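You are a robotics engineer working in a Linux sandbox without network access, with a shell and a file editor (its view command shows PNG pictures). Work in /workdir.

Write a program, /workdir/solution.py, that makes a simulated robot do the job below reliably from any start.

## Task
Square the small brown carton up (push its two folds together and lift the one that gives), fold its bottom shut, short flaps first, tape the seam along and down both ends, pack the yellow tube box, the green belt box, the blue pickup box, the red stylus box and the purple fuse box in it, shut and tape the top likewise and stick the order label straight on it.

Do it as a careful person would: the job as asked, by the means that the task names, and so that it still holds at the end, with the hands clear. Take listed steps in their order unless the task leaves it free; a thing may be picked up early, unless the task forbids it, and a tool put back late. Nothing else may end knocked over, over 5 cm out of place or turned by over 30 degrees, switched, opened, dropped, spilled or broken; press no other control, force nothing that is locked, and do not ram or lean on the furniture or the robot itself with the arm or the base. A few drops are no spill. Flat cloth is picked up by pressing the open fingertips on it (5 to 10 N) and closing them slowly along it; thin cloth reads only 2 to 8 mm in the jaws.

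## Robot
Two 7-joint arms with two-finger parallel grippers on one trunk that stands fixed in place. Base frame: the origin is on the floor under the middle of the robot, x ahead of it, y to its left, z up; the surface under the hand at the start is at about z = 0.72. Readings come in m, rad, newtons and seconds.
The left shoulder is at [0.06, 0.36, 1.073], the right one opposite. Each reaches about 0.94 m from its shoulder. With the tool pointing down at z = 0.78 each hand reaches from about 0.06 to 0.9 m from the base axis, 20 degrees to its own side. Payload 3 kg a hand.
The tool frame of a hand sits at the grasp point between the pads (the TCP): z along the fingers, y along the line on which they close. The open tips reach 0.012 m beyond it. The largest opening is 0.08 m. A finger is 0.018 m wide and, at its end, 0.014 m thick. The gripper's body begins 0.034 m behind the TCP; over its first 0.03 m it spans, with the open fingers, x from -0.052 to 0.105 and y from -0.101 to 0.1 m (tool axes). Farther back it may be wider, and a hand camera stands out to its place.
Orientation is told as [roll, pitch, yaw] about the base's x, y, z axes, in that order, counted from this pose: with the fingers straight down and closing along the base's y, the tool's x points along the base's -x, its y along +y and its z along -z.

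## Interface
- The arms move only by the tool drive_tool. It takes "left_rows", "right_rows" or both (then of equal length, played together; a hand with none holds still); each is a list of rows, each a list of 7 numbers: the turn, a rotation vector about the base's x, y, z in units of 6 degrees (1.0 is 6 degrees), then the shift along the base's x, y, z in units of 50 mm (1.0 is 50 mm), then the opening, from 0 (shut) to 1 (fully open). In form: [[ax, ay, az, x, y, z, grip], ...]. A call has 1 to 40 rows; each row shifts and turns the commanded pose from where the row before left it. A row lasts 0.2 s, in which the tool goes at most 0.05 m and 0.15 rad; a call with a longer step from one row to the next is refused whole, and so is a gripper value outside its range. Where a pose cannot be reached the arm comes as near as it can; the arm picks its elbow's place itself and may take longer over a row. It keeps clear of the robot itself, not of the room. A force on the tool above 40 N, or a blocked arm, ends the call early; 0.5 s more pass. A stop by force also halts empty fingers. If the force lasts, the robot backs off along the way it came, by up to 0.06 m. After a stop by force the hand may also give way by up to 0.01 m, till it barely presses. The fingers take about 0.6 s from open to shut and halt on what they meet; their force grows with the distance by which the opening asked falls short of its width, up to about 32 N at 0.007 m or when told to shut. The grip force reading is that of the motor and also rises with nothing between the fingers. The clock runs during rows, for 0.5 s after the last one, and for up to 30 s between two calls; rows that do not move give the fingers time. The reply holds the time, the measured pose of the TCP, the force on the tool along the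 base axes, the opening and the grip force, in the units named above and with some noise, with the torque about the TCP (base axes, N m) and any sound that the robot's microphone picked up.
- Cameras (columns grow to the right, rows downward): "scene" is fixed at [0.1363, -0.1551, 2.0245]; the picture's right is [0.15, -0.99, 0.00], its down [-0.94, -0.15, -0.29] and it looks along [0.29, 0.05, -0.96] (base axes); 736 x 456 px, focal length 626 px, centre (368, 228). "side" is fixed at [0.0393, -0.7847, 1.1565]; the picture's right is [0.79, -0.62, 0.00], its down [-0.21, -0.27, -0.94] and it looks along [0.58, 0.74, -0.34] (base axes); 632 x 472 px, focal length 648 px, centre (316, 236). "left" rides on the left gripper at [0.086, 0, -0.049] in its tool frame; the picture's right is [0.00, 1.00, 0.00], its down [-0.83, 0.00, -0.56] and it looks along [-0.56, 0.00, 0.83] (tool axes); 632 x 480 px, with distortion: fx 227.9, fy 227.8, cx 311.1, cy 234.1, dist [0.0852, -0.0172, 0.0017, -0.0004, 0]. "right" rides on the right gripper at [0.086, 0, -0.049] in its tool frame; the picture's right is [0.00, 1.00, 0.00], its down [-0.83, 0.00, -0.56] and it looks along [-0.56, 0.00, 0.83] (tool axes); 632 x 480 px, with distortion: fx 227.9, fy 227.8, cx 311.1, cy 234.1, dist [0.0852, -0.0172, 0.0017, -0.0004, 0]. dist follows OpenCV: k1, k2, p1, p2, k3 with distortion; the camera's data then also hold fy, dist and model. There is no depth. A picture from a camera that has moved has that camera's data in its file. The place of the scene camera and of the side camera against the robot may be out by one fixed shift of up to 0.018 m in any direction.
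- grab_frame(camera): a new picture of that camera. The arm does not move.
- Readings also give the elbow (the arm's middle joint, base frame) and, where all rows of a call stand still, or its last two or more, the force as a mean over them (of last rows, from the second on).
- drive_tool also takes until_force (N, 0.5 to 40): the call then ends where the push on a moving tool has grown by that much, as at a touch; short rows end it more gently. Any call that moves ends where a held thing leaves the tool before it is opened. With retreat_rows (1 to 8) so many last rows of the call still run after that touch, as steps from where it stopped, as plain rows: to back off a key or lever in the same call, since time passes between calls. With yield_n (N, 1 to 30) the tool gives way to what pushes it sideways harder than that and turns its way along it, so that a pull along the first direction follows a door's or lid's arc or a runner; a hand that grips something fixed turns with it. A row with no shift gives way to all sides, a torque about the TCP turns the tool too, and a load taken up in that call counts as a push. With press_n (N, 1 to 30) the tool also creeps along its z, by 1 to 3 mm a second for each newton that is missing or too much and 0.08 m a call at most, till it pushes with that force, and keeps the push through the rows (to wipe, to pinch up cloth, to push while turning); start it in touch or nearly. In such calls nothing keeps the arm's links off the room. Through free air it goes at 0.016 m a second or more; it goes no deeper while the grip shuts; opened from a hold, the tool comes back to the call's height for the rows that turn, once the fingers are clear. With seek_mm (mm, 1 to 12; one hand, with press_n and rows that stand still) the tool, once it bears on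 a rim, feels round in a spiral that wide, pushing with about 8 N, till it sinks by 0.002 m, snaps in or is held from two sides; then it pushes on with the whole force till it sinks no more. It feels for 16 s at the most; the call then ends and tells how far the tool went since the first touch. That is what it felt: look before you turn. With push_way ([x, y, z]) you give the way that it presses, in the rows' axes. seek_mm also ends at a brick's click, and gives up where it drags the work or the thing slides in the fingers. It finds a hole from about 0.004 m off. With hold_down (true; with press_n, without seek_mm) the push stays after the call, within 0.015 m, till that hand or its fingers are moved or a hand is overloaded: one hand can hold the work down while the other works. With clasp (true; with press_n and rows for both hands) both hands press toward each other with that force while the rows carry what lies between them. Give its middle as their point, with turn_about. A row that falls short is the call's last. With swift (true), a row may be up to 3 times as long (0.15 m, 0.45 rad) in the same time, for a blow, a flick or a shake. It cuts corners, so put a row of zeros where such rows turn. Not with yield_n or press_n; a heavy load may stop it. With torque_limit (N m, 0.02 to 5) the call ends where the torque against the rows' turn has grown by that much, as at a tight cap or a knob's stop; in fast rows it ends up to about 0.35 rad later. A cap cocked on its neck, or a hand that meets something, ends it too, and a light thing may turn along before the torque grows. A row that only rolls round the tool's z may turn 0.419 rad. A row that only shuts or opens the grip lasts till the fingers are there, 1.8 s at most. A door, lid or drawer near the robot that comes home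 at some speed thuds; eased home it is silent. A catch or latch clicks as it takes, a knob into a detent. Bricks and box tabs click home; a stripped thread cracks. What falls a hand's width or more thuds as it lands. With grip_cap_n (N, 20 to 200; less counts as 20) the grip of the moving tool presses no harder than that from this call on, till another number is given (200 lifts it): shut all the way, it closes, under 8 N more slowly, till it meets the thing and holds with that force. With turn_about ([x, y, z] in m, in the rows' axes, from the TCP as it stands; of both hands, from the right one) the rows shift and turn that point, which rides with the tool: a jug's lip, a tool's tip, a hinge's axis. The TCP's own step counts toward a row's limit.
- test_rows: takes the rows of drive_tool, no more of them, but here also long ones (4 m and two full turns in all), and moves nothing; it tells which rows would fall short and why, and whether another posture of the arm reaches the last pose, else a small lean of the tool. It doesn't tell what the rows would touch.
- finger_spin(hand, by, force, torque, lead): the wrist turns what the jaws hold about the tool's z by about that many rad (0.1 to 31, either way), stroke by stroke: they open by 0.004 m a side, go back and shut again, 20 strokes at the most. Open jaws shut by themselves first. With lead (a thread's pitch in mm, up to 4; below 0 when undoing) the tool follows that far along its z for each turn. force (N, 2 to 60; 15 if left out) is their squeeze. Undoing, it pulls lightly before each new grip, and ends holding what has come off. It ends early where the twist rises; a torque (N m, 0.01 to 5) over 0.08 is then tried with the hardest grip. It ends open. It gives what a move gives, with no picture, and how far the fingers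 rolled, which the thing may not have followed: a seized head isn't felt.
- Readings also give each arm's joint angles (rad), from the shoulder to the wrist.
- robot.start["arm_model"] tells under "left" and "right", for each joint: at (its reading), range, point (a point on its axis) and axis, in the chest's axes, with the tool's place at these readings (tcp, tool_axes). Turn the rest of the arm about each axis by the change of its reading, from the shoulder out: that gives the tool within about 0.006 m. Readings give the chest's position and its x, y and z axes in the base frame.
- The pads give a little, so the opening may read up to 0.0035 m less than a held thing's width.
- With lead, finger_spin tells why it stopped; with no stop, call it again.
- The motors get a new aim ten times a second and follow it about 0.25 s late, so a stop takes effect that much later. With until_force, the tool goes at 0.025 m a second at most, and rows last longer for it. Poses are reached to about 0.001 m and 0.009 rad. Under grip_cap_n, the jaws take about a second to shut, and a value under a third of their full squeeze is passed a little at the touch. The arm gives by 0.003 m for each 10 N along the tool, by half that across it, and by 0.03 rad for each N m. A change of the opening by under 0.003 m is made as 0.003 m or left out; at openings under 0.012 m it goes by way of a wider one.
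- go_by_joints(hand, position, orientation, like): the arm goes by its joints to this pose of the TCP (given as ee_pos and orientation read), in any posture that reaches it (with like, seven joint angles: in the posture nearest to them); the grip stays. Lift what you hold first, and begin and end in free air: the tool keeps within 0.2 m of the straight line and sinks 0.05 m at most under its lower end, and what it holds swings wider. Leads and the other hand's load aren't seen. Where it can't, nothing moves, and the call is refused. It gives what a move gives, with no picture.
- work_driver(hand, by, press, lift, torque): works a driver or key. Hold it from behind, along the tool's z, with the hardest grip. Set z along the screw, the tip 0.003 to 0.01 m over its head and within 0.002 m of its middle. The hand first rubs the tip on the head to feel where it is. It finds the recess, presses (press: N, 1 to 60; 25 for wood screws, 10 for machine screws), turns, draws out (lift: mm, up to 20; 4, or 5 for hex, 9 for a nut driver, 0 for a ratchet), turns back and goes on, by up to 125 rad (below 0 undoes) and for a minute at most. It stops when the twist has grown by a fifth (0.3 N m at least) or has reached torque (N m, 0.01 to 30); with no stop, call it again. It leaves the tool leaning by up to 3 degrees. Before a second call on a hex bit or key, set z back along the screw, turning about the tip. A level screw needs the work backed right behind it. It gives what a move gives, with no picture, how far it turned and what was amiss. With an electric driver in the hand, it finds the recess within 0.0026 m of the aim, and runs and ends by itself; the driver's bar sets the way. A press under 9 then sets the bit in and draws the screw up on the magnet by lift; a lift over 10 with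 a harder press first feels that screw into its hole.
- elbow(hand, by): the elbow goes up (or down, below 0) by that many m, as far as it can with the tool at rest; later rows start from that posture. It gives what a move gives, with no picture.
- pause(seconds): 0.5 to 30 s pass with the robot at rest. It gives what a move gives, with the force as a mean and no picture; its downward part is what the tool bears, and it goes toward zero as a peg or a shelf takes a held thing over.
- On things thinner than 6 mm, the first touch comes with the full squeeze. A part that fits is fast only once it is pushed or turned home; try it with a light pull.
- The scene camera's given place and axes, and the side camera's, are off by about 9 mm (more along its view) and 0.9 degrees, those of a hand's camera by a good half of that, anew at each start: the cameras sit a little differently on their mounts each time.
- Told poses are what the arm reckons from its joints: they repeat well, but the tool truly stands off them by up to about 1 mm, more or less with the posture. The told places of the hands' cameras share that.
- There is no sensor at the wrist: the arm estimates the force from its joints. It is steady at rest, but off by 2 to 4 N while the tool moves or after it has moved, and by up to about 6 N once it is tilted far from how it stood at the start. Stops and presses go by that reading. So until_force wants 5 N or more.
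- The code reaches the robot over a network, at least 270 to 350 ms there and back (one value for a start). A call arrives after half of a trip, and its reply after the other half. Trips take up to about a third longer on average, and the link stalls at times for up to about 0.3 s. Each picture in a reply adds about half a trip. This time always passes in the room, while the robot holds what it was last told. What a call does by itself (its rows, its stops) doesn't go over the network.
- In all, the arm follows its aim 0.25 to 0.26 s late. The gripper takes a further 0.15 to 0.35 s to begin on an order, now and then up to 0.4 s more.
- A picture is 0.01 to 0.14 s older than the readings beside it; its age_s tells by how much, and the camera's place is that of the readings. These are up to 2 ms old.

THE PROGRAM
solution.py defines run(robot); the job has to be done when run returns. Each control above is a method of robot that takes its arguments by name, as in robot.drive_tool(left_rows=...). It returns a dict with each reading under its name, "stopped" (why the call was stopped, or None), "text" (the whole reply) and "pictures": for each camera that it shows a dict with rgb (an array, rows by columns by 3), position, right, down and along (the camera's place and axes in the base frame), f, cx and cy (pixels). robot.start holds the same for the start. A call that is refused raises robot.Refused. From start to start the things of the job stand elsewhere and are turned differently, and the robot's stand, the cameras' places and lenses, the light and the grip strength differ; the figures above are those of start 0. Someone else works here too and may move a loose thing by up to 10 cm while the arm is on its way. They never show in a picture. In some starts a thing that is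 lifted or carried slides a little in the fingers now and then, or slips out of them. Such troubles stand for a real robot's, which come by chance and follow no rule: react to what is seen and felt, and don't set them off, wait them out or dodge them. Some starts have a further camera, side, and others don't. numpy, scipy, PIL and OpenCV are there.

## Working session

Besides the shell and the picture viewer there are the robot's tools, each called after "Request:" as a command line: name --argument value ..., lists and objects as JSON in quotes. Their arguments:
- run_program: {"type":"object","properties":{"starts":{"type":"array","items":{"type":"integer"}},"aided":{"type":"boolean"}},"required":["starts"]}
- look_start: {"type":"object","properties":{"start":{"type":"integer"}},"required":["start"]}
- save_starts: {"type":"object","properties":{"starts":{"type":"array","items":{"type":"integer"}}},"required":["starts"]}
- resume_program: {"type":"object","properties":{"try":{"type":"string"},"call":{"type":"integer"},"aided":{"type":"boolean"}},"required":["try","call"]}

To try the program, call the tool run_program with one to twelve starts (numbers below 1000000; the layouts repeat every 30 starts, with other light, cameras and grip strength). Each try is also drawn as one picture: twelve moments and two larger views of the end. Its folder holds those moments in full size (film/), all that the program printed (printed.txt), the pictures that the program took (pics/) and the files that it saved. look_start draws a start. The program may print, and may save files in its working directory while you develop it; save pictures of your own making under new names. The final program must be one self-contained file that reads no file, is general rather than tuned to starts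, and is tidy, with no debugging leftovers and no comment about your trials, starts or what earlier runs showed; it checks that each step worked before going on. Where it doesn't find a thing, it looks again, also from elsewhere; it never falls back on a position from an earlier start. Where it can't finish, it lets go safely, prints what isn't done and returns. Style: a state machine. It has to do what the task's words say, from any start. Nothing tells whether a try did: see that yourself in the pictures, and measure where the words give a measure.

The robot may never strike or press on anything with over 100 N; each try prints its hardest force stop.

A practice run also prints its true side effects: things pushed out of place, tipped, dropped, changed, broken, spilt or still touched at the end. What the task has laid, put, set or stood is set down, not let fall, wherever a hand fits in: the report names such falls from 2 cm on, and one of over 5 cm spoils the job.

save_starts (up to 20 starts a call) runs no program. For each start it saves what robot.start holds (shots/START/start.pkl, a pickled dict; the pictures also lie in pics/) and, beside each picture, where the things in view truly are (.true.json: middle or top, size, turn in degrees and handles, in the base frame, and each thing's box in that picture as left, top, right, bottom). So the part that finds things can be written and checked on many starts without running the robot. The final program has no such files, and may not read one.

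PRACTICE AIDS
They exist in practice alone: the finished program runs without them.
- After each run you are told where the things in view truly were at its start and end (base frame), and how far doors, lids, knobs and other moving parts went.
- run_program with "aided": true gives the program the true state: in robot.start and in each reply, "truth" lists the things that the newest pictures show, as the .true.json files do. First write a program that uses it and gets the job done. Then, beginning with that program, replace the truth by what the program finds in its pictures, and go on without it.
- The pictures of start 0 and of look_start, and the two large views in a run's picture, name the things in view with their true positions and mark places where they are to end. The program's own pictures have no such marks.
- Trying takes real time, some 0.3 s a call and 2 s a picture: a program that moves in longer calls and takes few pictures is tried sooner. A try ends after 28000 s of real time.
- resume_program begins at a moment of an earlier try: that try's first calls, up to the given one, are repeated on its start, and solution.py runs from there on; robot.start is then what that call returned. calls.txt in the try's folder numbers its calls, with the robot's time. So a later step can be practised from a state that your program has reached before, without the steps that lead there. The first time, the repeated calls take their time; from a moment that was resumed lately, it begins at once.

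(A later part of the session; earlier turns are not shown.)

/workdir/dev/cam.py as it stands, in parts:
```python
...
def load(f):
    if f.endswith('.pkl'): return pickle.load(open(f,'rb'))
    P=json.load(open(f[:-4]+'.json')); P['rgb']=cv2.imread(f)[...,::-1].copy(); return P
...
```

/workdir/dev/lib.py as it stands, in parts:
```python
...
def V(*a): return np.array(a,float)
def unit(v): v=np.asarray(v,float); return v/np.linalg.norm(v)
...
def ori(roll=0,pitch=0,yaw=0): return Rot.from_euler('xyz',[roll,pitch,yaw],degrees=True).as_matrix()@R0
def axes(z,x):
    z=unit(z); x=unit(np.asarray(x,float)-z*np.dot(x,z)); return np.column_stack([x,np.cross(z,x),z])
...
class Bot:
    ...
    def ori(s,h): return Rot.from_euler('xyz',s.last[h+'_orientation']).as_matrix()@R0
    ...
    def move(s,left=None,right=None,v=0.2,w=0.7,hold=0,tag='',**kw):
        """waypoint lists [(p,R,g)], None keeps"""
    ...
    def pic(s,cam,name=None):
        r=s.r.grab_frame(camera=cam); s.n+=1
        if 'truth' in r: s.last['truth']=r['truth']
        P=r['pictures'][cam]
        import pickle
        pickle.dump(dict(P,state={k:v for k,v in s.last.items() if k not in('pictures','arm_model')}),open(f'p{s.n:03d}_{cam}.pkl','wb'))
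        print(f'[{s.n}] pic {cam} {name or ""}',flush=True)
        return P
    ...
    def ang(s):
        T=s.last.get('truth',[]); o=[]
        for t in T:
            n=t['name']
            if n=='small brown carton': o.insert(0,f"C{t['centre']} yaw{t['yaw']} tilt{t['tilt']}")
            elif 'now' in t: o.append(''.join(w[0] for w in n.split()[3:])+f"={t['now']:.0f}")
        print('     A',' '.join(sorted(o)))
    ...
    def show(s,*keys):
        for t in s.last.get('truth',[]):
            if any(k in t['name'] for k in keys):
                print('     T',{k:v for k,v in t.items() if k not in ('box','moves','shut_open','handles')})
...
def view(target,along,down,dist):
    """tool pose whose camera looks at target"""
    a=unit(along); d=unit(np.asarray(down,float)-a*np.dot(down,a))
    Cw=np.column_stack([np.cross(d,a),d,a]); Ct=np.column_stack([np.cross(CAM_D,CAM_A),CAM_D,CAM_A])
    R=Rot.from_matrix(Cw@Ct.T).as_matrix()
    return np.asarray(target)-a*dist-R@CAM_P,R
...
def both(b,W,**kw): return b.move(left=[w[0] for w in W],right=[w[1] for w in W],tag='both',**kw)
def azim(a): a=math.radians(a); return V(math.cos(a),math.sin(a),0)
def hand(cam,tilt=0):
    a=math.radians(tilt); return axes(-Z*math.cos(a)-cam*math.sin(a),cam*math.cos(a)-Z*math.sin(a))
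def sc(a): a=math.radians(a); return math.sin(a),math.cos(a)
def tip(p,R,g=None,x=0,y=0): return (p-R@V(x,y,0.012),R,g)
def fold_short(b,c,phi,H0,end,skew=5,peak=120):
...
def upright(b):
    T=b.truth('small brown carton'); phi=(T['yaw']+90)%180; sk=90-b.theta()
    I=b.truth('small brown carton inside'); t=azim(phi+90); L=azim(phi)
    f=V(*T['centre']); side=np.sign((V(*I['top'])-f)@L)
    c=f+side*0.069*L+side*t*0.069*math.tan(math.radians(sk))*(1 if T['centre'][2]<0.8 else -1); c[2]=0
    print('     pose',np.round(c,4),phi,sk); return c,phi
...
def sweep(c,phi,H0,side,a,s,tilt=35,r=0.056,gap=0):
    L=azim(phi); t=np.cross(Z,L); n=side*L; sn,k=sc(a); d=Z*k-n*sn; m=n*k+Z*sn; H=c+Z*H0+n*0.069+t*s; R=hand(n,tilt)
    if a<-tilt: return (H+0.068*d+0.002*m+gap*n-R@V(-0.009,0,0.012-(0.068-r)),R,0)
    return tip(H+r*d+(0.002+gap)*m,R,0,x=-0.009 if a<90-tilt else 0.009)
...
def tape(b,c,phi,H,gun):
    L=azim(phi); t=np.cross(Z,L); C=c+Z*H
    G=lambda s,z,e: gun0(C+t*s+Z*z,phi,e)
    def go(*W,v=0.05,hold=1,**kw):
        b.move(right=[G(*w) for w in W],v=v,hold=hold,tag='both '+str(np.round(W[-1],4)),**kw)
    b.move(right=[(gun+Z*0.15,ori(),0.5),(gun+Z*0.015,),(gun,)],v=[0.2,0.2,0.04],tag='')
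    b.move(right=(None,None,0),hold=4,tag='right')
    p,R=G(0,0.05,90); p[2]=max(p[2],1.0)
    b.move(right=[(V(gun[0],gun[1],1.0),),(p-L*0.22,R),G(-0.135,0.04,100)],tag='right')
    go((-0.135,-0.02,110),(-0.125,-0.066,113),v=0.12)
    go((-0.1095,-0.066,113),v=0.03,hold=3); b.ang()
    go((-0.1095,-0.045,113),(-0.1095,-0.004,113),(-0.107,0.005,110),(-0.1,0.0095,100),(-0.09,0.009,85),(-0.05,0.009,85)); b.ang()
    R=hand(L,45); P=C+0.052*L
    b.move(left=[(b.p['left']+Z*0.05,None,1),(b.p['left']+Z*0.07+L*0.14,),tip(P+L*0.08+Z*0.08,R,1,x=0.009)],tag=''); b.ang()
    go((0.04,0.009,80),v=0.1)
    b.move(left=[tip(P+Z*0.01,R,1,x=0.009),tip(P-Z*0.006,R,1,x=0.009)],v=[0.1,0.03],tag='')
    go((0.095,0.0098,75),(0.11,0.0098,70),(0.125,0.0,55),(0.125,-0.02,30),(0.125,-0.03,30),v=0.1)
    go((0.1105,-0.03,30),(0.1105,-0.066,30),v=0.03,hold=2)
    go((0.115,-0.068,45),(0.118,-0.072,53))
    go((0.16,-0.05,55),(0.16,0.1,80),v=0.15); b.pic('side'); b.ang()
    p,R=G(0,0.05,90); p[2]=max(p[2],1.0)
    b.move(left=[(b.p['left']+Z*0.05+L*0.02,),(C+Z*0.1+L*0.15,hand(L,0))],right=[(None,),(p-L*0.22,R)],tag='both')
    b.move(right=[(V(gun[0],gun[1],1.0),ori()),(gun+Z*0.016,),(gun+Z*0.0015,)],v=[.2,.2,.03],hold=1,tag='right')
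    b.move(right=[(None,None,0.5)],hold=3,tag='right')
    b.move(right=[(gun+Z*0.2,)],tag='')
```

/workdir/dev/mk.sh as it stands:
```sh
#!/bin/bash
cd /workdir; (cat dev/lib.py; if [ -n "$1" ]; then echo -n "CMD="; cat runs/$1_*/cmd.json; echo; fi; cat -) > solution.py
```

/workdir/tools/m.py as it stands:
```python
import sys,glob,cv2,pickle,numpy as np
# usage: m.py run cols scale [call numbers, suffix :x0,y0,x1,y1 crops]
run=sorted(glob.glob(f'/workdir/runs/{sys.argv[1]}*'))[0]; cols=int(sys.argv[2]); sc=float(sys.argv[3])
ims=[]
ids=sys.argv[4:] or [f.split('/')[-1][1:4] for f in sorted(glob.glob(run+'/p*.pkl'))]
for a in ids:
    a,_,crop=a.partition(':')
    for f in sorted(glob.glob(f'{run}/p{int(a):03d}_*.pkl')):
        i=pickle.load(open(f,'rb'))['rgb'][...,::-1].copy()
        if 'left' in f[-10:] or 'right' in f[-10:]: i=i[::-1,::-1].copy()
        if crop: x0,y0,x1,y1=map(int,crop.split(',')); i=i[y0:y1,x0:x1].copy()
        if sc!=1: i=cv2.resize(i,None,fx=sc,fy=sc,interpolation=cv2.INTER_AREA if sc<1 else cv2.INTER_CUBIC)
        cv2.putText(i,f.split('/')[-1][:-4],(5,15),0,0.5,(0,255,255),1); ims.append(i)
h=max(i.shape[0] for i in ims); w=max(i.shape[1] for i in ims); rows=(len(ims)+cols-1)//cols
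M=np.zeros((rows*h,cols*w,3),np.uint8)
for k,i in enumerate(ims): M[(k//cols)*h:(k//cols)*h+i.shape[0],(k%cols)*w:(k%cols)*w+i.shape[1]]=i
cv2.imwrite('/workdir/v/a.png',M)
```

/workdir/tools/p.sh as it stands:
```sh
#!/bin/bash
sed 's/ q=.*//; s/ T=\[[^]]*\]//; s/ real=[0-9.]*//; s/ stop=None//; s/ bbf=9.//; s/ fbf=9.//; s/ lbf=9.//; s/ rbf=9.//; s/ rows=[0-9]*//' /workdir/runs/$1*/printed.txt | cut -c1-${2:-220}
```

View /workdir/v/a.png

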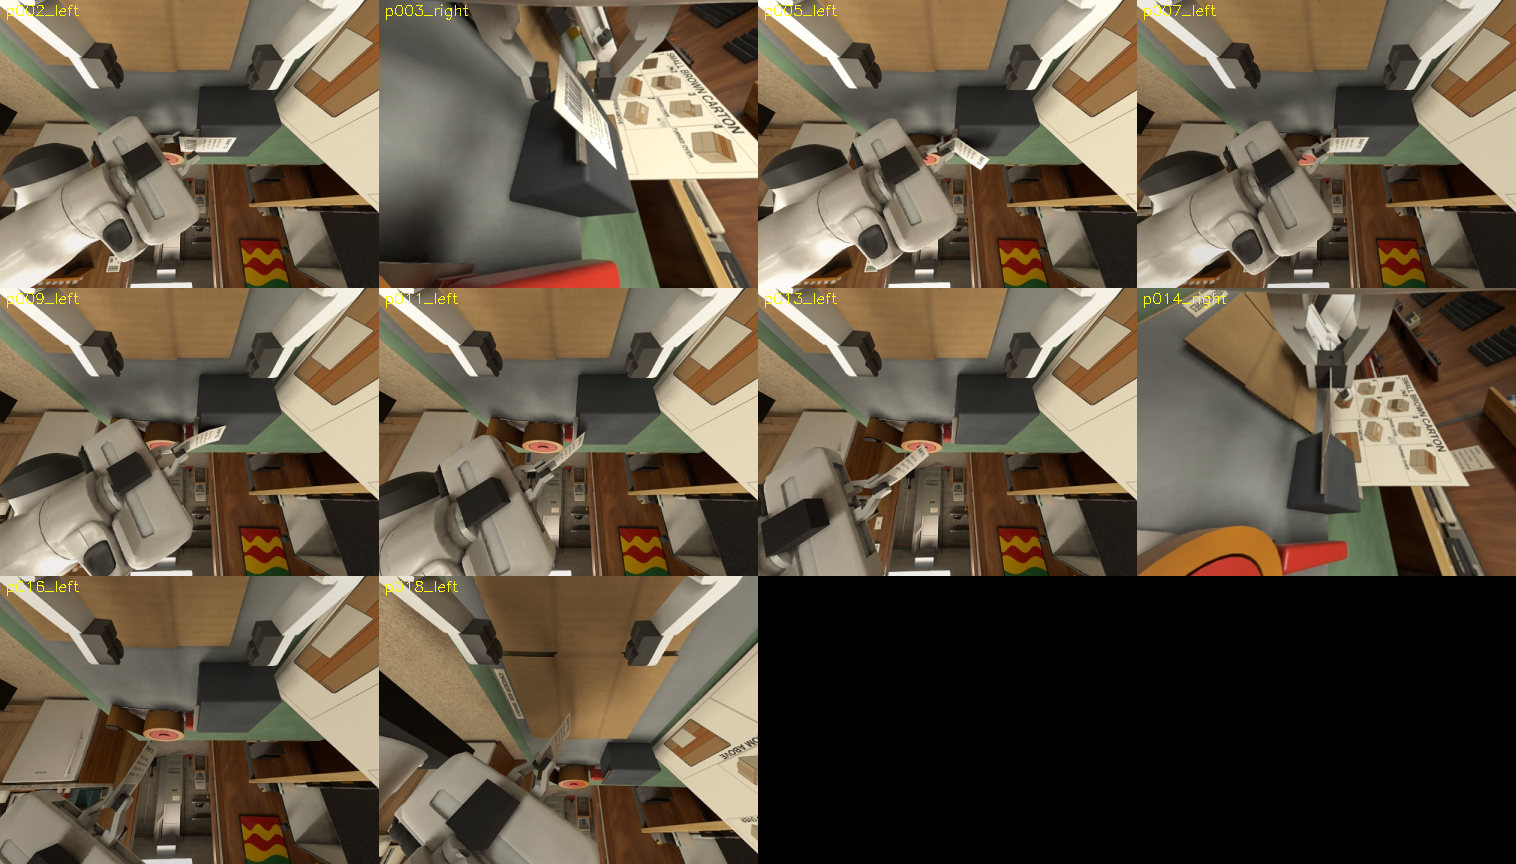

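```bash
cd /workdir; grep -n "pose\|pic scene" runs/041_start0/printed.txt | tail -6 | cut -c1-100; sed -n 139,146p runs/041_start0/calls.txt; cat >> dev/lib.py <<'E'
def raise_long(b,c,phi,H0,peak=62):
    L=azim(phi); t=np.cross(Z,L)
    def W(a,gap=0,d=0,up=0):
        o=[]
        for side in (1,-1):
            p,R,_=sweep(c,phi,H0,side,a,np.interp(a,[-70,0],[0.05,0.02]),tilt=np.interp(a,[0,45],[35,42]),gap=gap); o.append((p+side*L*d+Z*up,R,0.4))
        return o
    both(b,[W(-100,0.012,0.03,0.1),W(-100,0.012,0.015,0.04),W(-100,0.012)]+[W(a) for a in (-100,-85,-70,-55,-36,-20,0,20,40,peak)],v=[0.2,0.15,0.08]+[0.1]*10,hold=2); b.ang()
    both(b,[W(30),W(0,0.01),W(0,0.03,0,0.06)],v=0.15); b.ang()
def shut_long(b,c,phi,H0):
    L=azim(phi); t=np.cross(Z,L); C=V(c[0],c[1],H0); c=V(c[0],c[1],0)
    R=hand(L,12); P=C+0.03*L-Z*0.004
    def S(a,s,**k): p,R,_=sweep(c,phi,H0,-1,a,s,**k); return p,R,0.35
    p=S(-20,0,gap=0.004)
    b.move(left=[tip(P+Z*0.1,R,1),tip(P+Z*0.035,R),tip(P+Z*0.001,R,x=0.009)],right=[(p[0]-L*0.04+Z*0.08,p[1],0.35),(p[0]-L*0.02+Z*0.03,),p],v=[0.2,0.15,0.08],hold=1,tag='both'); b.ang()
    b.move(right=[S(a,0,tilt=np.interp(a,[0,45],[35,42])) for a in (0,20,40)],v=0.1,tag='both'); b.ang()
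    b.move(right=[S(58,0,tilt=42)],v=0.1,tag='both'); b.ang()
    b.move(left=[tip(P+Z*0.04+L*0.005,R,1),tip(P+Z*0.1+L*0.06,R,1)],tag='both'); b.ang()
    R2=hand(t,10)
    def A(a,up=0):
        s,k=sc(a); w=np.interp(a,[0,60],[0.08,0.048]); return tip(C+t*0.08+L*(0.069-0.045*s+0.002*k-w/2)+Z*(0.045*k+0.002*s+up),R2,w/0.08,x=0.009)
    b.move(right=[S(70,-0.035,tilt=35,r=0.052),S(82,-0.07,tilt=25,r=0.048),S(87,-0.07,tilt=10,r=0.048),S(90,-0.07,tilt=10,r=0.048,gap=-0.004)],left=[(C+L*0.17+t*0.05+Z*0.13,hand(azim(phi+45),5)),(A(-45,0.08)[0]+L*0.02,R2),A(-45,0.05),A(-45,0.045)],v=[0.15,0.15,0.06,0.03],hold=1,tag='both'); b.ang()
    b.move(left=[A(-45,0.013)]+[A(a) for a in (0,20,40)],v=0.1,tag='both'); b.ang()
    b.move(left=[A(a) for a in (60,75,87)]+[A(90,-0.005)],v=[0.1,0.1,0.08,0.03],hold=1,tag='both'); b.ang()
    b.move(right=[(b.p['right']+Z*0.03-L*0.005,),(b.p['right']+Z*0.12-L*0.15,)],tag='both'); b.ang()
def label_get(b,P):
    s,k=sc(35); z=V(k,0,-s); R=axes(z,-Y)
    b.move(right=[(P+V(-0.1,0,0.2),ori(yaw=90),0.4),tip(P-z*0.06+Z*0.05,R),tip(P-z*0.03,R),tip(P,R)],v=[0.2,0.2,0.1,0.05],hold=1,tag='right')
    b.move(right=(None,None,0),hold=3,tag='right'); b.show('order label')
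    b.move(right=[tip(P+V(-0.01,0,0.03),R),tip(P+V(-0.05,0,0.1),R)],v=[0.06,0.15],tag='right'); b.show('order label')
def label_lay(b,M,t,p,pics=True):
    s,k=sc(p); R=axes(-t*k-Z*s,np.cross(Z,t)); F=M-t*0.045; n=0.078
    def W(a,up=0):
        s,k=sc(a); r=n*(1-0.05*((p+4-a)/55)**2); return tip(F+r*(t*k+Z*s)+Z*up,R)
    b.move(right=[W(p+4,0.06),W(p+4,0.008)],tag='right'); b.show('order label')
    for A in ((p+4,45),(30,18,9)):
        b.move(right=[W(a) for a in A],v=0.05,hold=1,tag='right'); b.pic('left'); b.show('order label')
    b.move(right=(None,None,0.2),hold=2,tag='right'); b.pic('left'); b.show('order label')
    q=b.p['right'].copy()
    b.move(right=(q+t*0.015+Z*0.005,),v=0.03,hold=1,tag='right'); b.pic('left'); b.show('order label')
    b.move(right=[(q+t*0.04+Z*0.02,),(q+t*0.04+Z*0.08,)],v=0.06,hold=1,tag='right'); b.pic('left'); b.show('order label')
    R=hand(np.cross(Z,t),0)
    b.move(right=[tip(M-t*0.03+Z*0.06,R,0),tip(M-t*0.03+Z*0.01,R),tip(M-t*0.03-Z*0.003,R)],v=[0.2,0.1,0.03],hold=1,tag='right'); b.pic('left'); b.show('order label')
    for s in (0,0.03):
        b.move(right=[tip(M+t*(s-0.03)+Z*0.02,R),tip(M+t*s+Z*0.02,R),tip(M+t*s-Z*0.003,R)],v=[0.1,0.1,0.04],hold=1,tag='right'); b.show('order label')
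    b.move(right=tip(M+Z*0.1,R),tag='right'); b.pic('left'); b.show('order label')
E
sed -i 's/go((-0.135,-0.02,110),(-0.125,-0.066,113),v=0.12)/go((-0.135,-0.02,100),(-0.125,-0.066,100),v=0.12)/; s/go((-0.1095,-0.066,113),v=0.03,hold=3); b.ang()/go((-0.1095,-0.066,100),v=0.03,hold=3); b.pic("scene"); b.ang()/; s/go((-0.1095,-0.045,113),(-0.1095,-0.004,113),(-0.107,0.005,110),(-0.1,0.0095,100)/go((-0.1095,-0.045,100),(-0.1095,-0.004,100),(-0.107,0.005,100),(-0.1,0.0095,95)/' dev/lib.py
dev/mk.sh <<'E'
def run(robot):
    b=Bot(robot); M=V(0.49,-0.12,0.74)
    b.move(left=[(*view(M+Z*0.01,V(0,-1,-0.6),-Z,0.24),1)],tag='')
    label_get(b,V(0.581,-0.410,0.806)); label_lay(b,M,-X,62); b.pic('scene')
E
```

```text
22:[9] pic scene 
23:     pose [ 0.5165 -0.1724  0.    ] 103.0 2.5
91:[41] pic scene 
92:     pose [ 0.5144 -0.1788  0.    ] 104.0 2.5
106:     pose [ 0.5152 -0.1801  0.    ] 105.0 2.5
166:     pose [ 0.5179 -0.1805  0.    ] 118.0 2.5
139 347.7 s drive_tool
140 351.0 s drive_tool
141 352.6 s drive_tool
142 352.9 s grab_frame
143 355.9 s drive_tool
144 356.3 s grab_frame
145 361.1 s drive_tool
146 362.9 s drive_tool
```

Request:
run_program --starts '[0]' --aided true

```text
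start 0: the program ran to its end; ended at 43 s after 22 calls; force stops 4, the hardest at 61 N; side effects: sc label is still touched; picture: runs/044_start0/film.png
truly, at the start (base frame, m): small brown carton middle [0.528, -0.084, 0.732], turned -90.0 degrees; yellow tube box middle [0.679, 0.102, 0.747], turned -90.0 degrees; small brown carton inside top [0.491, -0.084, 0.801], turned -90.0 degrees; green belt box middle [0.599, 0.103, 0.741], turned -90.0 degrees; blue pickup box middle [0.514, 0.148, 0.747], turned -90.0 degrees; red stylus box middle [0.513, 0.068, 0.743], turned -90.0 degrees; purple fuse box middle [0.434, 0.104, 0.741], turned -90.0 degrees; order label middle [0.614, -0.41, 0.805], turned -90.0 degrees; small brown carton back wall middle [0.527, -0.219, 0.74], turned to 178.0 degrees (shut 90.0, open 0.0); small brown carton back top flap middle [0.604, -0.22, 0.74], turned to 0.0 degrees (shut 90.0, open 0.0); small brown carton right wall middle [0.527, -0.252, 0.734], turned to 2.0 degrees (shut 90.0, open 0.0); small brown carton right top flap middle [0.6, -0.252, 0.734], turned to -0.0 degrees (shut 90.0, open 0.0); packing job board middle [0.552, -0.202, 0.725], turned -90.0 degrees; small brown carton back bottom flap middle [0.449, -0.219, 0.74], turned to 0.0 degrees (shut 90.0, open 0.0); small brown carton right bottom flap middle [0.453, -0.251, 0.734], turned to -0.0 degrees (shut 90.0, open 0.0); label feeder middle [0.652, -0.41, 0.767], turned -90.0 degrees
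truly, at the end (base frame, m): small brown carton middle [0.409, -0.072, 0.732], turned -80.0 degrees; yellow tube box middle [0.679, 0.103, 0.747], turned -90.0 degrees; small brown carton inside top [0.373, -0.079, 0.801], turned -80.0 degrees; green belt box middle [0.599, 0.103, 0.741], turned -90.0 degrees; blue pickup box middle [0.513, 0.148, 0.747], turned -90.0 degrees; red stylus box middle [0.513, 0.068, 0.743], turned -90.0 degrees; purple fuse box middle [0.434, 0.104, 0.741], turned -90.0 degrees; order label middle [0.491, -0.119, 0.806], turned -90.0 degrees; small brown carton left top flap middle [0.476, -0.027, 0.738], turned to 0.0 degrees (shut 90.0, open 0.0); small brown carton front top flap middle [0.485, -0.058, 0.732], turned to 0.3 degrees (shut 90.0, open 0.0); small brown carton back top flap middle [0.51, -0.191, 0.74], turned to 0.5 degrees (shut 90.0, open 0.0); small brown carton left wall middle [0.403, -0.04, 0.738], turned to 2.0 degrees (shut 90.0, open 0.0); small brown carton back wall middle [0.433, -0.205, 0.74], turned to 178.0 degrees (shut 90.0, open 0.0); small brown carton right top flap middle [0.512, -0.224, 0.734], turned to -0.0 degrees (shut 90.0, open 0.0); packing job board middle [0.552, -0.202, 0.725], turned -90.0 degrees; small brown carton right wall middle [0.439, -0.237, 0.734], turned to 2.0 degrees (shut 90.0, open 0.0)
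truly, parts that move: small brown carton back wall turns from 90 (shut) to 0 (open) degrees: 178 at the start, 178 to 178 on the way, 178 at the end; small brown carton back top flap turns from 90 (shut) to 0 (open) degrees: 0 at the start, 0 to 0.5 on the way, 0.5 at the end; small brown carton right wall turns from 90 (shut) to 0 (open) degrees: 2 at the start, 2 to 2 on the way, 2 at the end; small brown carton right top flap turns from 90 (shut) to 0 (open) degrees: -0 at the start, -0.1 to -0 on the way, -0 at the end; small brown carton back bottom flap turns from 90 (shut) to 0 (open) degrees: 0 at the start, 0 to 0.5 on the way, 0.5 at the end; small brown carton right bottom flap turns from 90 (shut) to 0 (open) degrees: -0 at the start, -0.1 to 0.1 on the way, -0.1 at the end; small brown carton left wall turns from 90 (shut) to 0 (open) degrees: 2 at the start, 2 to 2 on the way, 2 at the end; small brown carton left bottom flap turns from 90 (shut) to 0 (open) degrees: 0 at the start, 0 to 0 on the way, 0 at the end
3 gf=0.1
[15] pic left 
     T {'name': 'order label', 'centre': [0.402, -0.12, 0.792], 'size': [0.06, 0.09, 0.0], 'yaw': -80.0, 'tilt': 112, 'foot_top_z': [0.748, 0.836]}
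[16] right right rows=11 real=24.3 t=35.4 stop=stopped in row 8 (right hand): the force on the tool passed its limit at 40 N (the readings are from after the stop); the commanded pose is now the measured one ['stopped in row 8 (right hand): the force on the tool passed its limit at 40 N (the readings are from after the stop); the commanded pose is now the measured one']
     r p=[0.5214, -0.1202, 0.7777] e=[ 1.4 -0.2 28.7] er=[ 0.1  0.2 -0.2] F=[1.2, 0.7, 2.1] T=[-0.2, 0.07, 0.08] w=0.0003 gf=31.4
[17] pic left 
     T {'name': 'order label', 'centre': [0.491, -0.119, 0.757], 'size': [0.06, 0.09, 0.0], 'yaw': -90.0, 'tilt': 179, 'foot_top_z': [0.742, 0.772]}
[18] right right rows=7 real=31.1 t=38.0 stop=stopped in row 7 (right hand): the force on the tool passed its limit at 47 N (the readings are from after the stop); the commanded pose is now the measured one ['stopped in row 7 (right hand): the force on the tool passed its limit at 47 N (the readings are from after the stop); the commanded pose is now the measured one']
     r p=[0.4923, -0.1197, 0.7725] e=[ 2.3  0.3 23.5] er=[ 0.2 -0.6  0. ] F=[0.4, 3.4, 2.8] T=[-0.45, 0.17, 0.16] w=0.0003 gf=31.0
     T {'name': 'order label', 'centre': [0.465, -0.119, 0.757], 'size': [0.06, 0.09, 0.0], 'yaw': -90.0, 'tilt': 180, 'foot_top_z': [0.742, 0.772]}
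[19] right right rows=7 real=25.3 t=40.0 stop=stopped in row 7 (right hand): the force on the tool passed its limit at 61 N (the readings are from after the stop); the commanded pose is now the measured one ['stopped in row 7 (right hand): the force on the tool passed its limit at 61 N (the readings are from after the stop); the commanded pose is now the measured one']
     r p=[0.4631, -0.1197, 0.7723] e=[ 3.1  0.3 23.3] er=[ 0.4 -0.9  0.5] F=[0.8, 0.7, 5.5] T=[-0.24, 0.35, 0.14] w=0.0003 gf=31.1
     T {'name': 'order label', 'centre': [0.434, -0.119, 0.757], 'size': [0.06, 0.09, 0.0], 'yaw': -89.0, 'tilt': 179, 'foot_top_z': [0.742, 0.772]}
[20] right right rows=3 real=15.5 t=41.5 stop=None 
     r p=[0.4912, -0.12, 0.8525] e=[1.2 0.  0.5] er=[-0.2  0.1 -0.2] F=[2.1, 1.1, -0.8] T=[-0.24, 0.1, 0.14] w=0.0003 gf=30.6
[21] pic left 
     T {'name': 'order label', 'centre': [0.491, -0.119, 0.806], 'size': [0.06, 0.09, 0.0], 'yaw': -90.0, 'tilt': 89, 'foot_top_z': [0.761, 0.852]}
[22] pic scene
```

```bash
cd /workdir; tools/p.sh 044 170 | sed "s/'name': 'order label', //; s/'size': \[[^]]*\], //" | head -32; python3 tools/m.py 044 4 1.2 $(for f in runs/044_start0/p*_left.pkl; do n=${f##*/p}; echo ${n:0:3}:150,120,470,360; done)
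```

```text
[1]  left t=4.1 stop=stopped in row 16 (left hand): the force on the tool passed its limit at 46 N (the readings are from after the stop); the commanded pose is now the m
     l p=[0.5043, 0.0391, 0.8127] e=[14.3  7.2 22.2] er=[ 5.2 -4.2 -3.5] F=[0.2, -0.9, -0.9] w=0.08 gf=0.1
[2] right right t=12.0 
     r p=[0.5713, -0.4105, 0.8128] e=[ 0.1 -0.5 -0.1] er=[ 0.2  0.2 -0.1] F=[-1.1, 3.4, 0.6] w=0.0316 gf=0.1
[3] right right t=14.3 
     r p=[0.5723, -0.4106, 0.819] e=[ 1.1 -0.6  6.1] er=[ 0.2 -1.   0. ] F=[2.38, 2.6, 10.42] w=0.0016 gf=32.1
     T {'centre': [0.615, -0.41, 0.812], 'yaw': -90.0, 'tilt': 0, 'foot_top_z': [0.805, 0.819]}
[4] right right t=16.3 
     r p=[0.5218, -0.4108, 0.9115] e=[ 0.6 -0.8 -1.4] er=[0.1 0.1 0. ] F=[0.2, 4.0, 0.9] w=0.0003 gf=32.0
     T {'centre': [0.556, -0.411, 0.883], 'yaw': -90.0, 'tilt': 41, 'foot_top_z': [0.853, 0.912]}
[5] right right t=19.1 
     r p=[0.4982, -0.1207, 0.8288] e=[ 0.6 -0.7 -1.1] er=[-0.  -0.2 -0.1] F=[-0.6, 1.9, 0.2] w=0.0003 gf=31.3
     T {'centre': [0.517, -0.121, 0.787], 'yaw': -90.0, 'tilt': 66, 'foot_top_z': [0.746, 0.828]}
[6] right right t=21.0 
     r p=[0.4757, -0.1211, 0.8042] e=[ 1.1 -1.1 -1.1] er=[ 0.1 -0.2 -0.1] F=[0.0, 1.8, 1.1] w=0.0003 gf=31.6
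[7] pic left 
     T {'centre': [0.507, -0.121, 0.773], 'yaw': -90.0, 'tilt': 43, 'foot_top_z': [0.742, 0.804]}
[8] right right t=24.0 
     r p=[0.4578, -0.121, 0.7685] e=[ 1.3 -1.   6.4] er=[ 0.2 -1.1 -0. ] F=[1.4, -1.6, 18.4] w=0.0003 gf=32.1
[9] pic left 
     T {'centre': [0.495, -0.121, 0.755], 'yaw': -90.0, 'tilt': 3, 'foot_top_z': [0.742, 0.768]}
[10] right right t=27.3 
     r p=[0.4576, -0.1206, 0.769] e=[ 1.1 -0.6  6.9] er=[ 0.1 -1.1  0.1] F=[1.88, 2.79, -0.28] w=0.0163 gf=0.0
[11] pic left 
     T {'centre': [0.49, -0.121, 0.753], 'yaw': -90.0, 'tilt': 1, 'foot_top_z': [0.742, 0.765]}
[12] right right t=29.4 
     r p=[0.4427, -0.1214, 0.7664] e=[ 1.2 -1.4 -0.7] er=[ 0.  -0.2  0. ] F=[0.5, 2.7, -0.6] w=0.0163 gf=0.1
[13] pic left 
     T {'centre': [0.477, -0.12, 0.752], 'yaw': -88.0, 'tilt': 1, 'foot_top_z': [0.742, 0.763]}
[14] right right t=32.5 
     r p=[0.4169, -0.1215, 0.8416] e=[ 0.4 -1.5 -0.5] er=[ 0.  -0.2  0.1] F=[1.3, 1.6, 0.0] w=0.0163 gf=0.1
[15] pic left 
```

View /workdir/v/a.png

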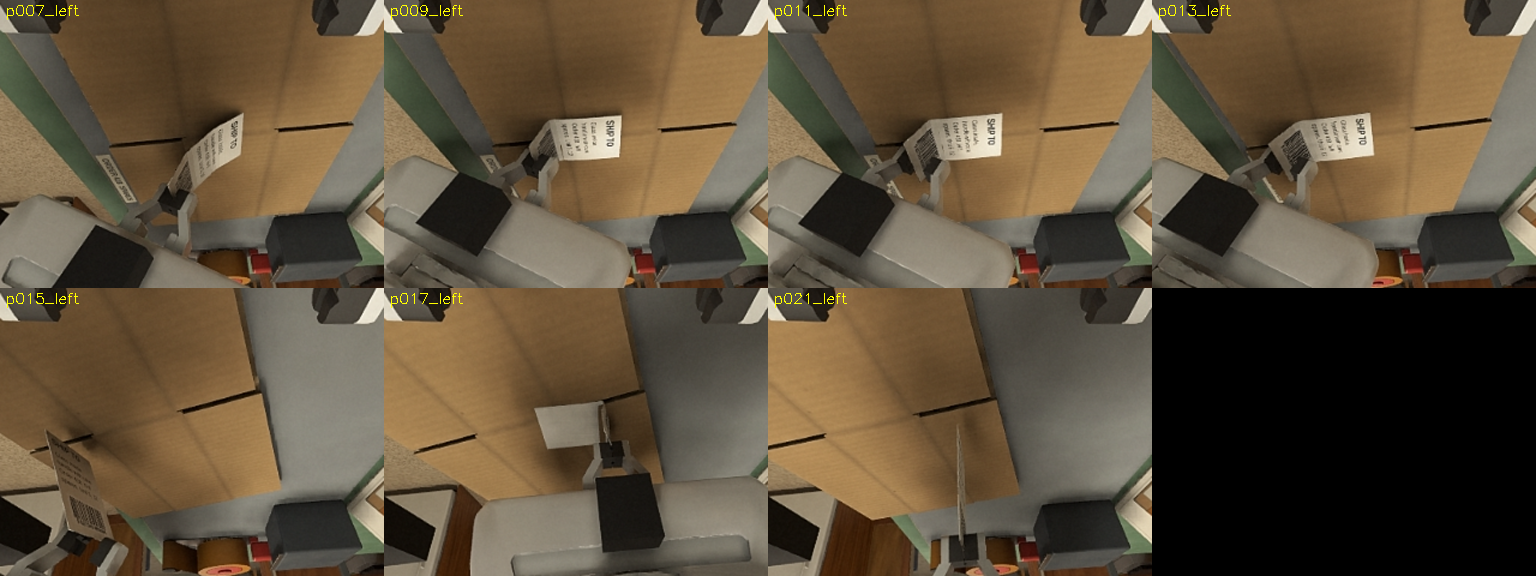

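```bash
cd /workdir; cat >> dev/lib.py <<'E'
def label2(b,c,phi,H,P):
    L=azim(phi); t=np.cross(Z,L); M=V(c[0],c[1],H)+L*0.036
    s,k=sc(35); z=V(k,0,-s); R=axes(z,-Y)
    b.move(right=[(P+V(-0.1,0,0.2),ori(yaw=90),0.4),tip(P-z*0.06+Z*0.05,R),tip(P-z*0.03,R),tip(P,R)],v=[0.2,0.2,0.1,0.05],hold=1,tag='right')
    b.move(right=[(None,None,0),(None,),(None,),tip(P+Z*0.004,R),tip(P+Z*0.008,R)],hold=2,tag='right'); b.show('order label')
    b.move(right=[tip(P+V(-0.01,0,0.03),R),tip(P+V(-0.05,0,0.12),R)],v=[0.06,0.15],tag='right'); b.show('order label')
    s,k=sc(50); R=axes(-t*k-Z*s,-L); F=M-t*0.045
    def W(a,up=0):
        s2,k2=sc(a); return tip(F+0.06*(t*k2+Z*s2)+0.019*(t*k+Z*s)+Z*up,R)
    n=unit(L-t); RL=hand(n,35); Q=M-t*0.028
    b.move(right=[W(55,0.05),W(55,0.008)],left=[tip(Q+n*0.12+Z*0.12,RL,0),tip(Q+n*0.07+Z*0.07,RL)],tag='both'); b.show('order label')
    b.move(right=[W(a) for a in (55,40,25,12,2)],v=0.06,hold=1,tag='right'); b.pic('left'); b.show('order label')
    b.move(left=[tip(Q+Z*0.012+n*0.005,RL,x=0.009),tip(Q-Z*0.005,RL,x=0.009)],v=[0.1,0.03],hold=1,tag='both'); b.pic('side'); b.show('order label')
    b.move(right=(None,None,0.12),hold=2,tag='both'); b.show('order label')
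    q=b.p['right'].copy()
    for d in (0.006,0.012,0.025):
        b.move(right=(q+t*d+Z*0.002,),v=0.03,hold=2,tag='both'); b.show('order label')
    b.pic('right')
    b.move(right=[(q+t*0.04+Z*0.02,),(q+t*0.04+Z*0.15-L*0.2,)],v=[0.06,0.2],tag='right'); b.show('order label')
    R=hand(L,0)
    for s in (0,0.03):
        b.move(left=[(b.p['left']+Z*0.025,),tip(M+t*s+Z*0.02,R),tip(M+t*s+Z*0.01,R),tip(M+t*s-Z*0.004,R)],v=[0.1,0.1,0.1,0.03],hold=1,tag='left'); b.show('order label')
    b.move(left=tip(M+Z*0.1+L*0.15,R),tag='left'); b.pic('left'); b.pic('scene'); b.show('order label')
E
python3 - <<'E'
import json
d=json.load(open('/workdir/runs/041_start0/cmd.json'))
open('/workdir/solution.py','w').write(open('/workdir/dev/lib.py').read()+'CMD='+repr({'355.9':d['355.9']})+'''
def run(robot):
    b=Bot(robot); c=V(0.5144,-0.1788,0); phi=104
    take=b.take
    def t2(r,tag=''):
        take(r,tag)
        if r['stopped']: b.pic('side'); b.pic('scene'); raise SystemExit
        return r
    b.take=t2
    try:
        raise_long(b,c,phi,0.818); b.move(right=[(V(0.5,-0.45,1.05),ori())],tag=''); b.pic('scene'); b.ang(); c,phi=upright(b)
        fold_short(b,c,phi,0.814,-1,skew=0); fold_short(b,c,phi,0.814,1,skew=0); b.pic('scene'); b.ang(); c,phi=upright(b)
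        shut_long(b,c,phi,0.818); b.pic('scene'); b.pic('side'); b.ang(); c,phi=upright(b)
        tape(b,c,phi,0.820,V(0.59,-0.521,0.774)); b.pic('scene'); b.pic('side'); b.ang(); c,phi=upright(b)
        label2(b,c,phi,0.820,V(0.581,-0.410,0.806))
    except SystemExit: pass
''')
E
```

```text
(no output)
```

Request:
resume_program --try "041_start0" --call 144 --aided true

```text
start 0: the program ran to its end; ended at 365 s after 3 calls; force stops 1, the hardest at 40 N; side effects: sc carton back top is still touched; sc carton front top is still touched; sc carton right top is still touched; picture: runs/045_start0/film.png
truly, at the start (base frame, m): small brown carton middle [0.528, -0.084, 0.732], turned -90.0 degrees; yellow tube box middle [0.679, 0.102, 0.747], turned -90.0 degrees; small brown carton inside top [0.491, -0.084, 0.801], turned -90.0 degrees; green belt box middle [0.599, 0.103, 0.741], turned -90.0 degrees; blue pickup box middle [0.514, 0.148, 0.747], turned -90.0 degrees; red stylus box middle [0.513, 0.068, 0.743], turned -90.0 degrees; purple fuse box middle [0.434, 0.104, 0.741], turned -90.0 degrees; order label middle [0.614, -0.41, 0.805], turned -90.0 degrees; small brown carton back wall middle [0.527, -0.219, 0.74], turned to 178.0 degrees (shut 90.0, open 0.0); small brown carton back top flap middle [0.604, -0.22, 0.74], turned to 0.0 degrees (shut 90.0, open 0.0); small brown carton right wall middle [0.527, -0.252, 0.734], turned to 2.0 degrees (shut 90.0, open 0.0); small brown carton right top flap middle [0.6, -0.252, 0.734], turned to -0.0 degrees (shut 90.0, open 0.0); packing job board middle [0.552, -0.202, 0.725], turned -90.0 degrees; small brown carton back bottom flap middle [0.449, -0.219, 0.74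], turned to 0.0 degrees (shut 90.0, open 0.0); small brown carton right bottom flap middle [0.453, -0.251, 0.734], turned to -0.0 degrees (shut 90.0, open 0.0); label feeder middle [0.652, -0.41, 0.767], turned -90.0 degrees
truly, at the end (base frame, m): small brown carton middle [0.57, -0.251, 0.772], turned -165.0 degrees; yellow tube box middle [0.603, -0.173, 0.773], turned 15.0 degrees; small brown carton inside top [0.55, -0.176, 0.759], turned -165.0 degrees; green belt box middle [0.613, -0.207, 0.754], turned 15.0 degrees; blue pickup box middle [0.527, -0.2, 0.769], turned -163.0 degrees; red stylus box middle [0.596, -0.226, 0.775], turned 15.0 degrees; purple fuse box middle [0.519, -0.239, 0.752], turned -165.0 degrees; order label middle [0.614, -0.41, 0.805], turned -90.0 degrees; small brown carton right top flap middle [0.459, -0.237, 0.864], turned to 1.6 degrees (shut 90.0, open 0.0); small brown carton back top flap middle [0.53, -0.122, 0.887], turned to -48.1 degrees (shut 90.0, open 0.0); small brown carton front top flap middle [0.567, -0.238, 0.834], turned to 70.0 degrees (shut 90.0, open 0.0); small brown carton back wall middle [0.531, -0.125, 0.816], turned to 92.5 degrees (shut 90.0, open 0.0); small brown carton right wall middle [0.452, -0.214, 0.794], turned to 87.5 degrees (shut 90.0, open 0.0); small brown carton back bottom flap middle [0.536, -0.143, 0.764], turned to 90.1 degrees (shut 90.0, open 0.0); small brown carton right bottom flap middle [0.482, -0.192, 0.757], turned to 89.8 degrees (shut 90.0, open 0.0); small brown carton front bottom flap middle [0.558, -0.206, 0.742], turned to 90.1 degrees (shut 90.0, open 0.0)
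truly, parts that move: small brown carton back wall turns from 90 (shut) to 0 (open) degrees: 178 at the start, 92.5 to 178 on the way, 92.5 at the end; small brown carton back top flap turns from 90 (shut) to 0 (open) degrees: 0 at the start, -143.5 to 0.2 on the way, -48.1 at the end; small brown carton right wall turns from 90 (shut) to 0 (open) degrees: 2 at the start, 2 to 87.5 on the way, 87.5 at the end; small brown carton right top flap turns from 90 (shut) to 0 (open) degrees: -0 at the start, -0 to 1.6 on the way, 1.6 at the end; small brown carton back bottom flap turns from 90 (shut) to 0 (open) degrees: 0 at the start, 0 to 90.2 on the way, 90.1 at the end; small brown carton right bottom flap turns from 90 (shut) to 0 (open) degrees: -0 at the start, -0 to 89.9 on the way, 89.8 at the end; small brown carton left top flap turns from 90 (shut) to 0 (open) degrees: 0 at the start, 0 to 0 on the way, 0 at the end; small brown carton front top flap turns from 90 (shut) to 0 (open) degrees: -0.1 at the start, -142.6 to 70.3 on the way, 70 at the end
[1] both left+right rows=35 real=29.3 t=363.8 stop=stopped in row 33 (right hand): the force on the tool passed its limit at 40 N (the readings are from after the stop); the commanded pose is now the measured one ['stopped in row 33 (right hand): the force on the tool passed its limit at 40 N (the readings are from after the stop); the commanded pose is now the measured one']
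     l p=[0.4794, -0.1344, 0.8632] e=[-10.3  28.1   2.2] er=[1.6 0.6 0. ] F=[1.9, 2.0, -2.1] T=[-0.3, 0.16, 0.1] w=0.032 gf=0.1
     r p=[0.5104, -0.2332, 0.8686] e=[ 10.1 -28.4   7.6] er=[-1.6  0.2  0.3] F=[1.1, 1.6, 0.9] T=[0.05, 0.04, 0.01] w=0.0321 gf=0.1
[2] pic side 
[3] pic scene
```

```bash
cd /workdir; python3 tools/m.py 045 2 1.0; ls runs/045_start0/film | head -20
```

```text
00_246s.png
01_259s.png
02_278s.png
03_278s.png
04_296s.png
05_313s.png
06_331s.png
07_351s.png
08_356s.png
09_356s.png
10_365s.png
11_365s.png
```

View /workdir/v/a.png

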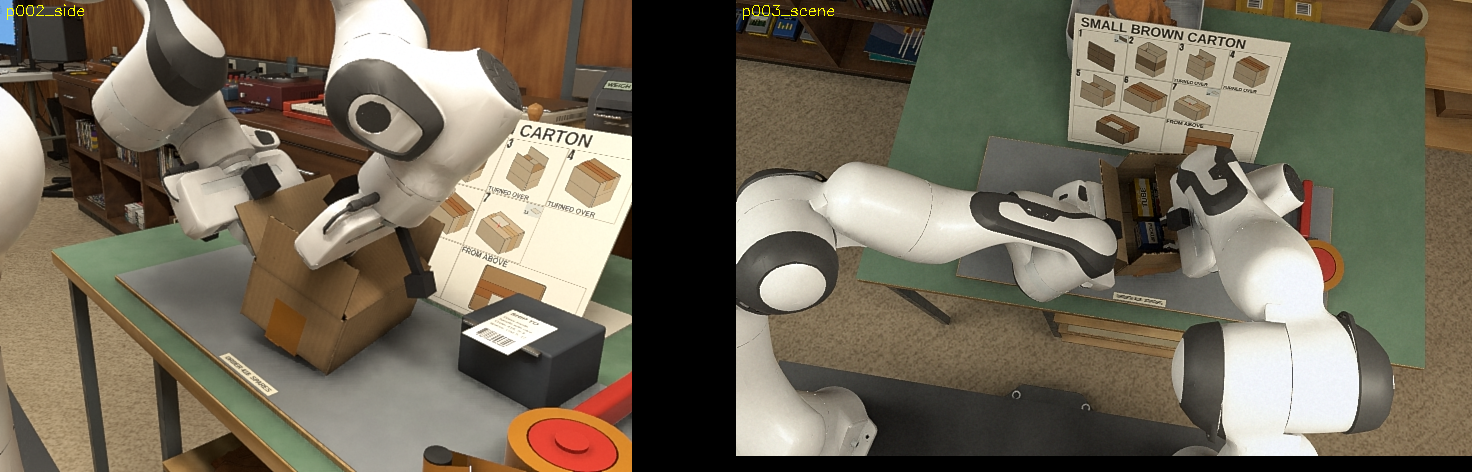

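```bash
cd /workdir; cat >> dev/lib.py <<'E'
def shut_long(b,c,phi,H0,a0=-20):
    L=azim(phi); t=np.cross(Z,L); C=V(c[0],c[1],H0); c=V(c[0],c[1],0)
    R=hand(L,12); P=C+0.03*L-Z*0.004
    def S(a,s,side=-1,**k): p,R,_=sweep(c,phi,H0,side,a,s,**k); return p,R,0.35
    low=[a for a in (-100,-85,-70,-55,-36,-20) if a>=a0]
    p=S(a0,np.interp(a0,[-70,-20],[0.05,0]),gap=0.012 if a0<-50 else 0.004)
    b.move(left=[tip(P+Z*0.1,R,1),tip(P+Z*0.035,R),tip(P+Z*0.001,R,x=0.009)],right=[(p[0]-L*0.03+Z*0.1,p[1],0.35),(p[0]-L*0.015+Z*0.04,),p],v=[0.2,0.15,0.08],hold=1,tag='both'); b.ang()
    b.move(right=[S(a,np.interp(a,[-70,-20],[0.05,0]),tilt=np.interp(a,[0,45],[35,42])) for a in low+[0,20,40]],v=0.1,tag='both'); b.ang()
    b.move(right=[S(58,0,tilt=42)],v=0.1,tag='both'); b.ang()
    b.move(left=[tip(P+Z*0.04+L*0.005,R,1),tip(P+Z*0.1+L*0.06,R,1)],tag='both'); b.ang()
    R2=hand(t,10)
    def A(a,up=0):
        s,k=sc(a); w=np.interp(a,[0,60],[0.08,0.048]); return tip(C+t*0.08+L*(0.069-0.045*s+0.002*k-w/2)+Z*(0.045*k+0.002*s+up),R2,w/0.08,x=0.009)
    b.move(right=[S(70,-0.035,tilt=35,r=0.052),S(82,-0.07,tilt=25,r=0.048),S(87,-0.07,tilt=10,r=0.048),S(90,-0.07,tilt=10,r=0.048,gap=-0.004)],v=[0.15,0.15,0.06,0.03],hold=1,tag='both'); b.ang()
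    if a0<-50:
        p=S(a0,-0.02,1,gap=0.012)
        b.move(left=[(p[0]+L*0.03+Z*0.1,p[1],0.35),(p[0]+L*0.015+Z*0.04,),p]+[S(a,-0.02,1,tilt=np.interp(a,[0,45],[35,42])) for a in low+[0,20,40,60]],v=[0.2,0.15,0.08]+[0.1]*10,hold=1,tag='both'); b.ang()
        b.move(left=[S(30,-0.02,1,tilt=40,gap=0.02)],tag=''); b.ang()
    b.move(left=[(C+L*0.17+t*0.05+Z*0.13,hand(azim(phi+45),5),1),(A(-25,0.06)[0]+L*0.02,R2),A(-25,0.04)],tag='both'); b.ang()
    b.move(left=[A(-25,0.004)]+[A(a) for a in (0,20,40)],v=0.1,tag='both'); b.ang()
    b.move(left=[A(a) for a in (60,75,87)]+[A(90,-0.005)],v=[0.1,0.1,0.08,0.03],hold=1,tag='both'); b.ang()
    b.move(right=[(b.p['right']+Z*0.03-L*0.005,),(b.p['right']+Z*0.12-L*0.15,)],tag='both'); b.ang()
GUARD='''
def guard(b):
    take=b.take
    def t2(r,tag=''):
        take(r,tag)
        if r['stopped']: b.pic('side'); b.pic('scene'); raise SystemExit
        return r
    b.take=t2
'''
exec(GUARD)
E
python3 - <<'E'
import json
d=json.load(open('/workdir/runs/041_start0/cmd.json'))
open('/workdir/solution.py','w').write(open('/workdir/dev/lib.py').read()+'CMD='+repr({'369.4':d['369.4']})+'''
def run(robot):
    b=Bot(robot); c=V(0.5152,-0.1801,0); phi=105; guard(b)
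    try:
        shut_long(b,c,phi,0.818,-100); b.pic('scene'); b.pic('side'); b.ang(); c,phi=upright(b)
        tape(b,c,phi,0.820,V(0.59,-0.521,0.774)); b.pic('scene'); b.pic('side'); b.ang(); c,phi=upright(b)
        label2(b,c,phi,0.820,V(0.581,-0.410,0.806))
    except SystemExit: pass
''')
E
```

```text
(no output)
```

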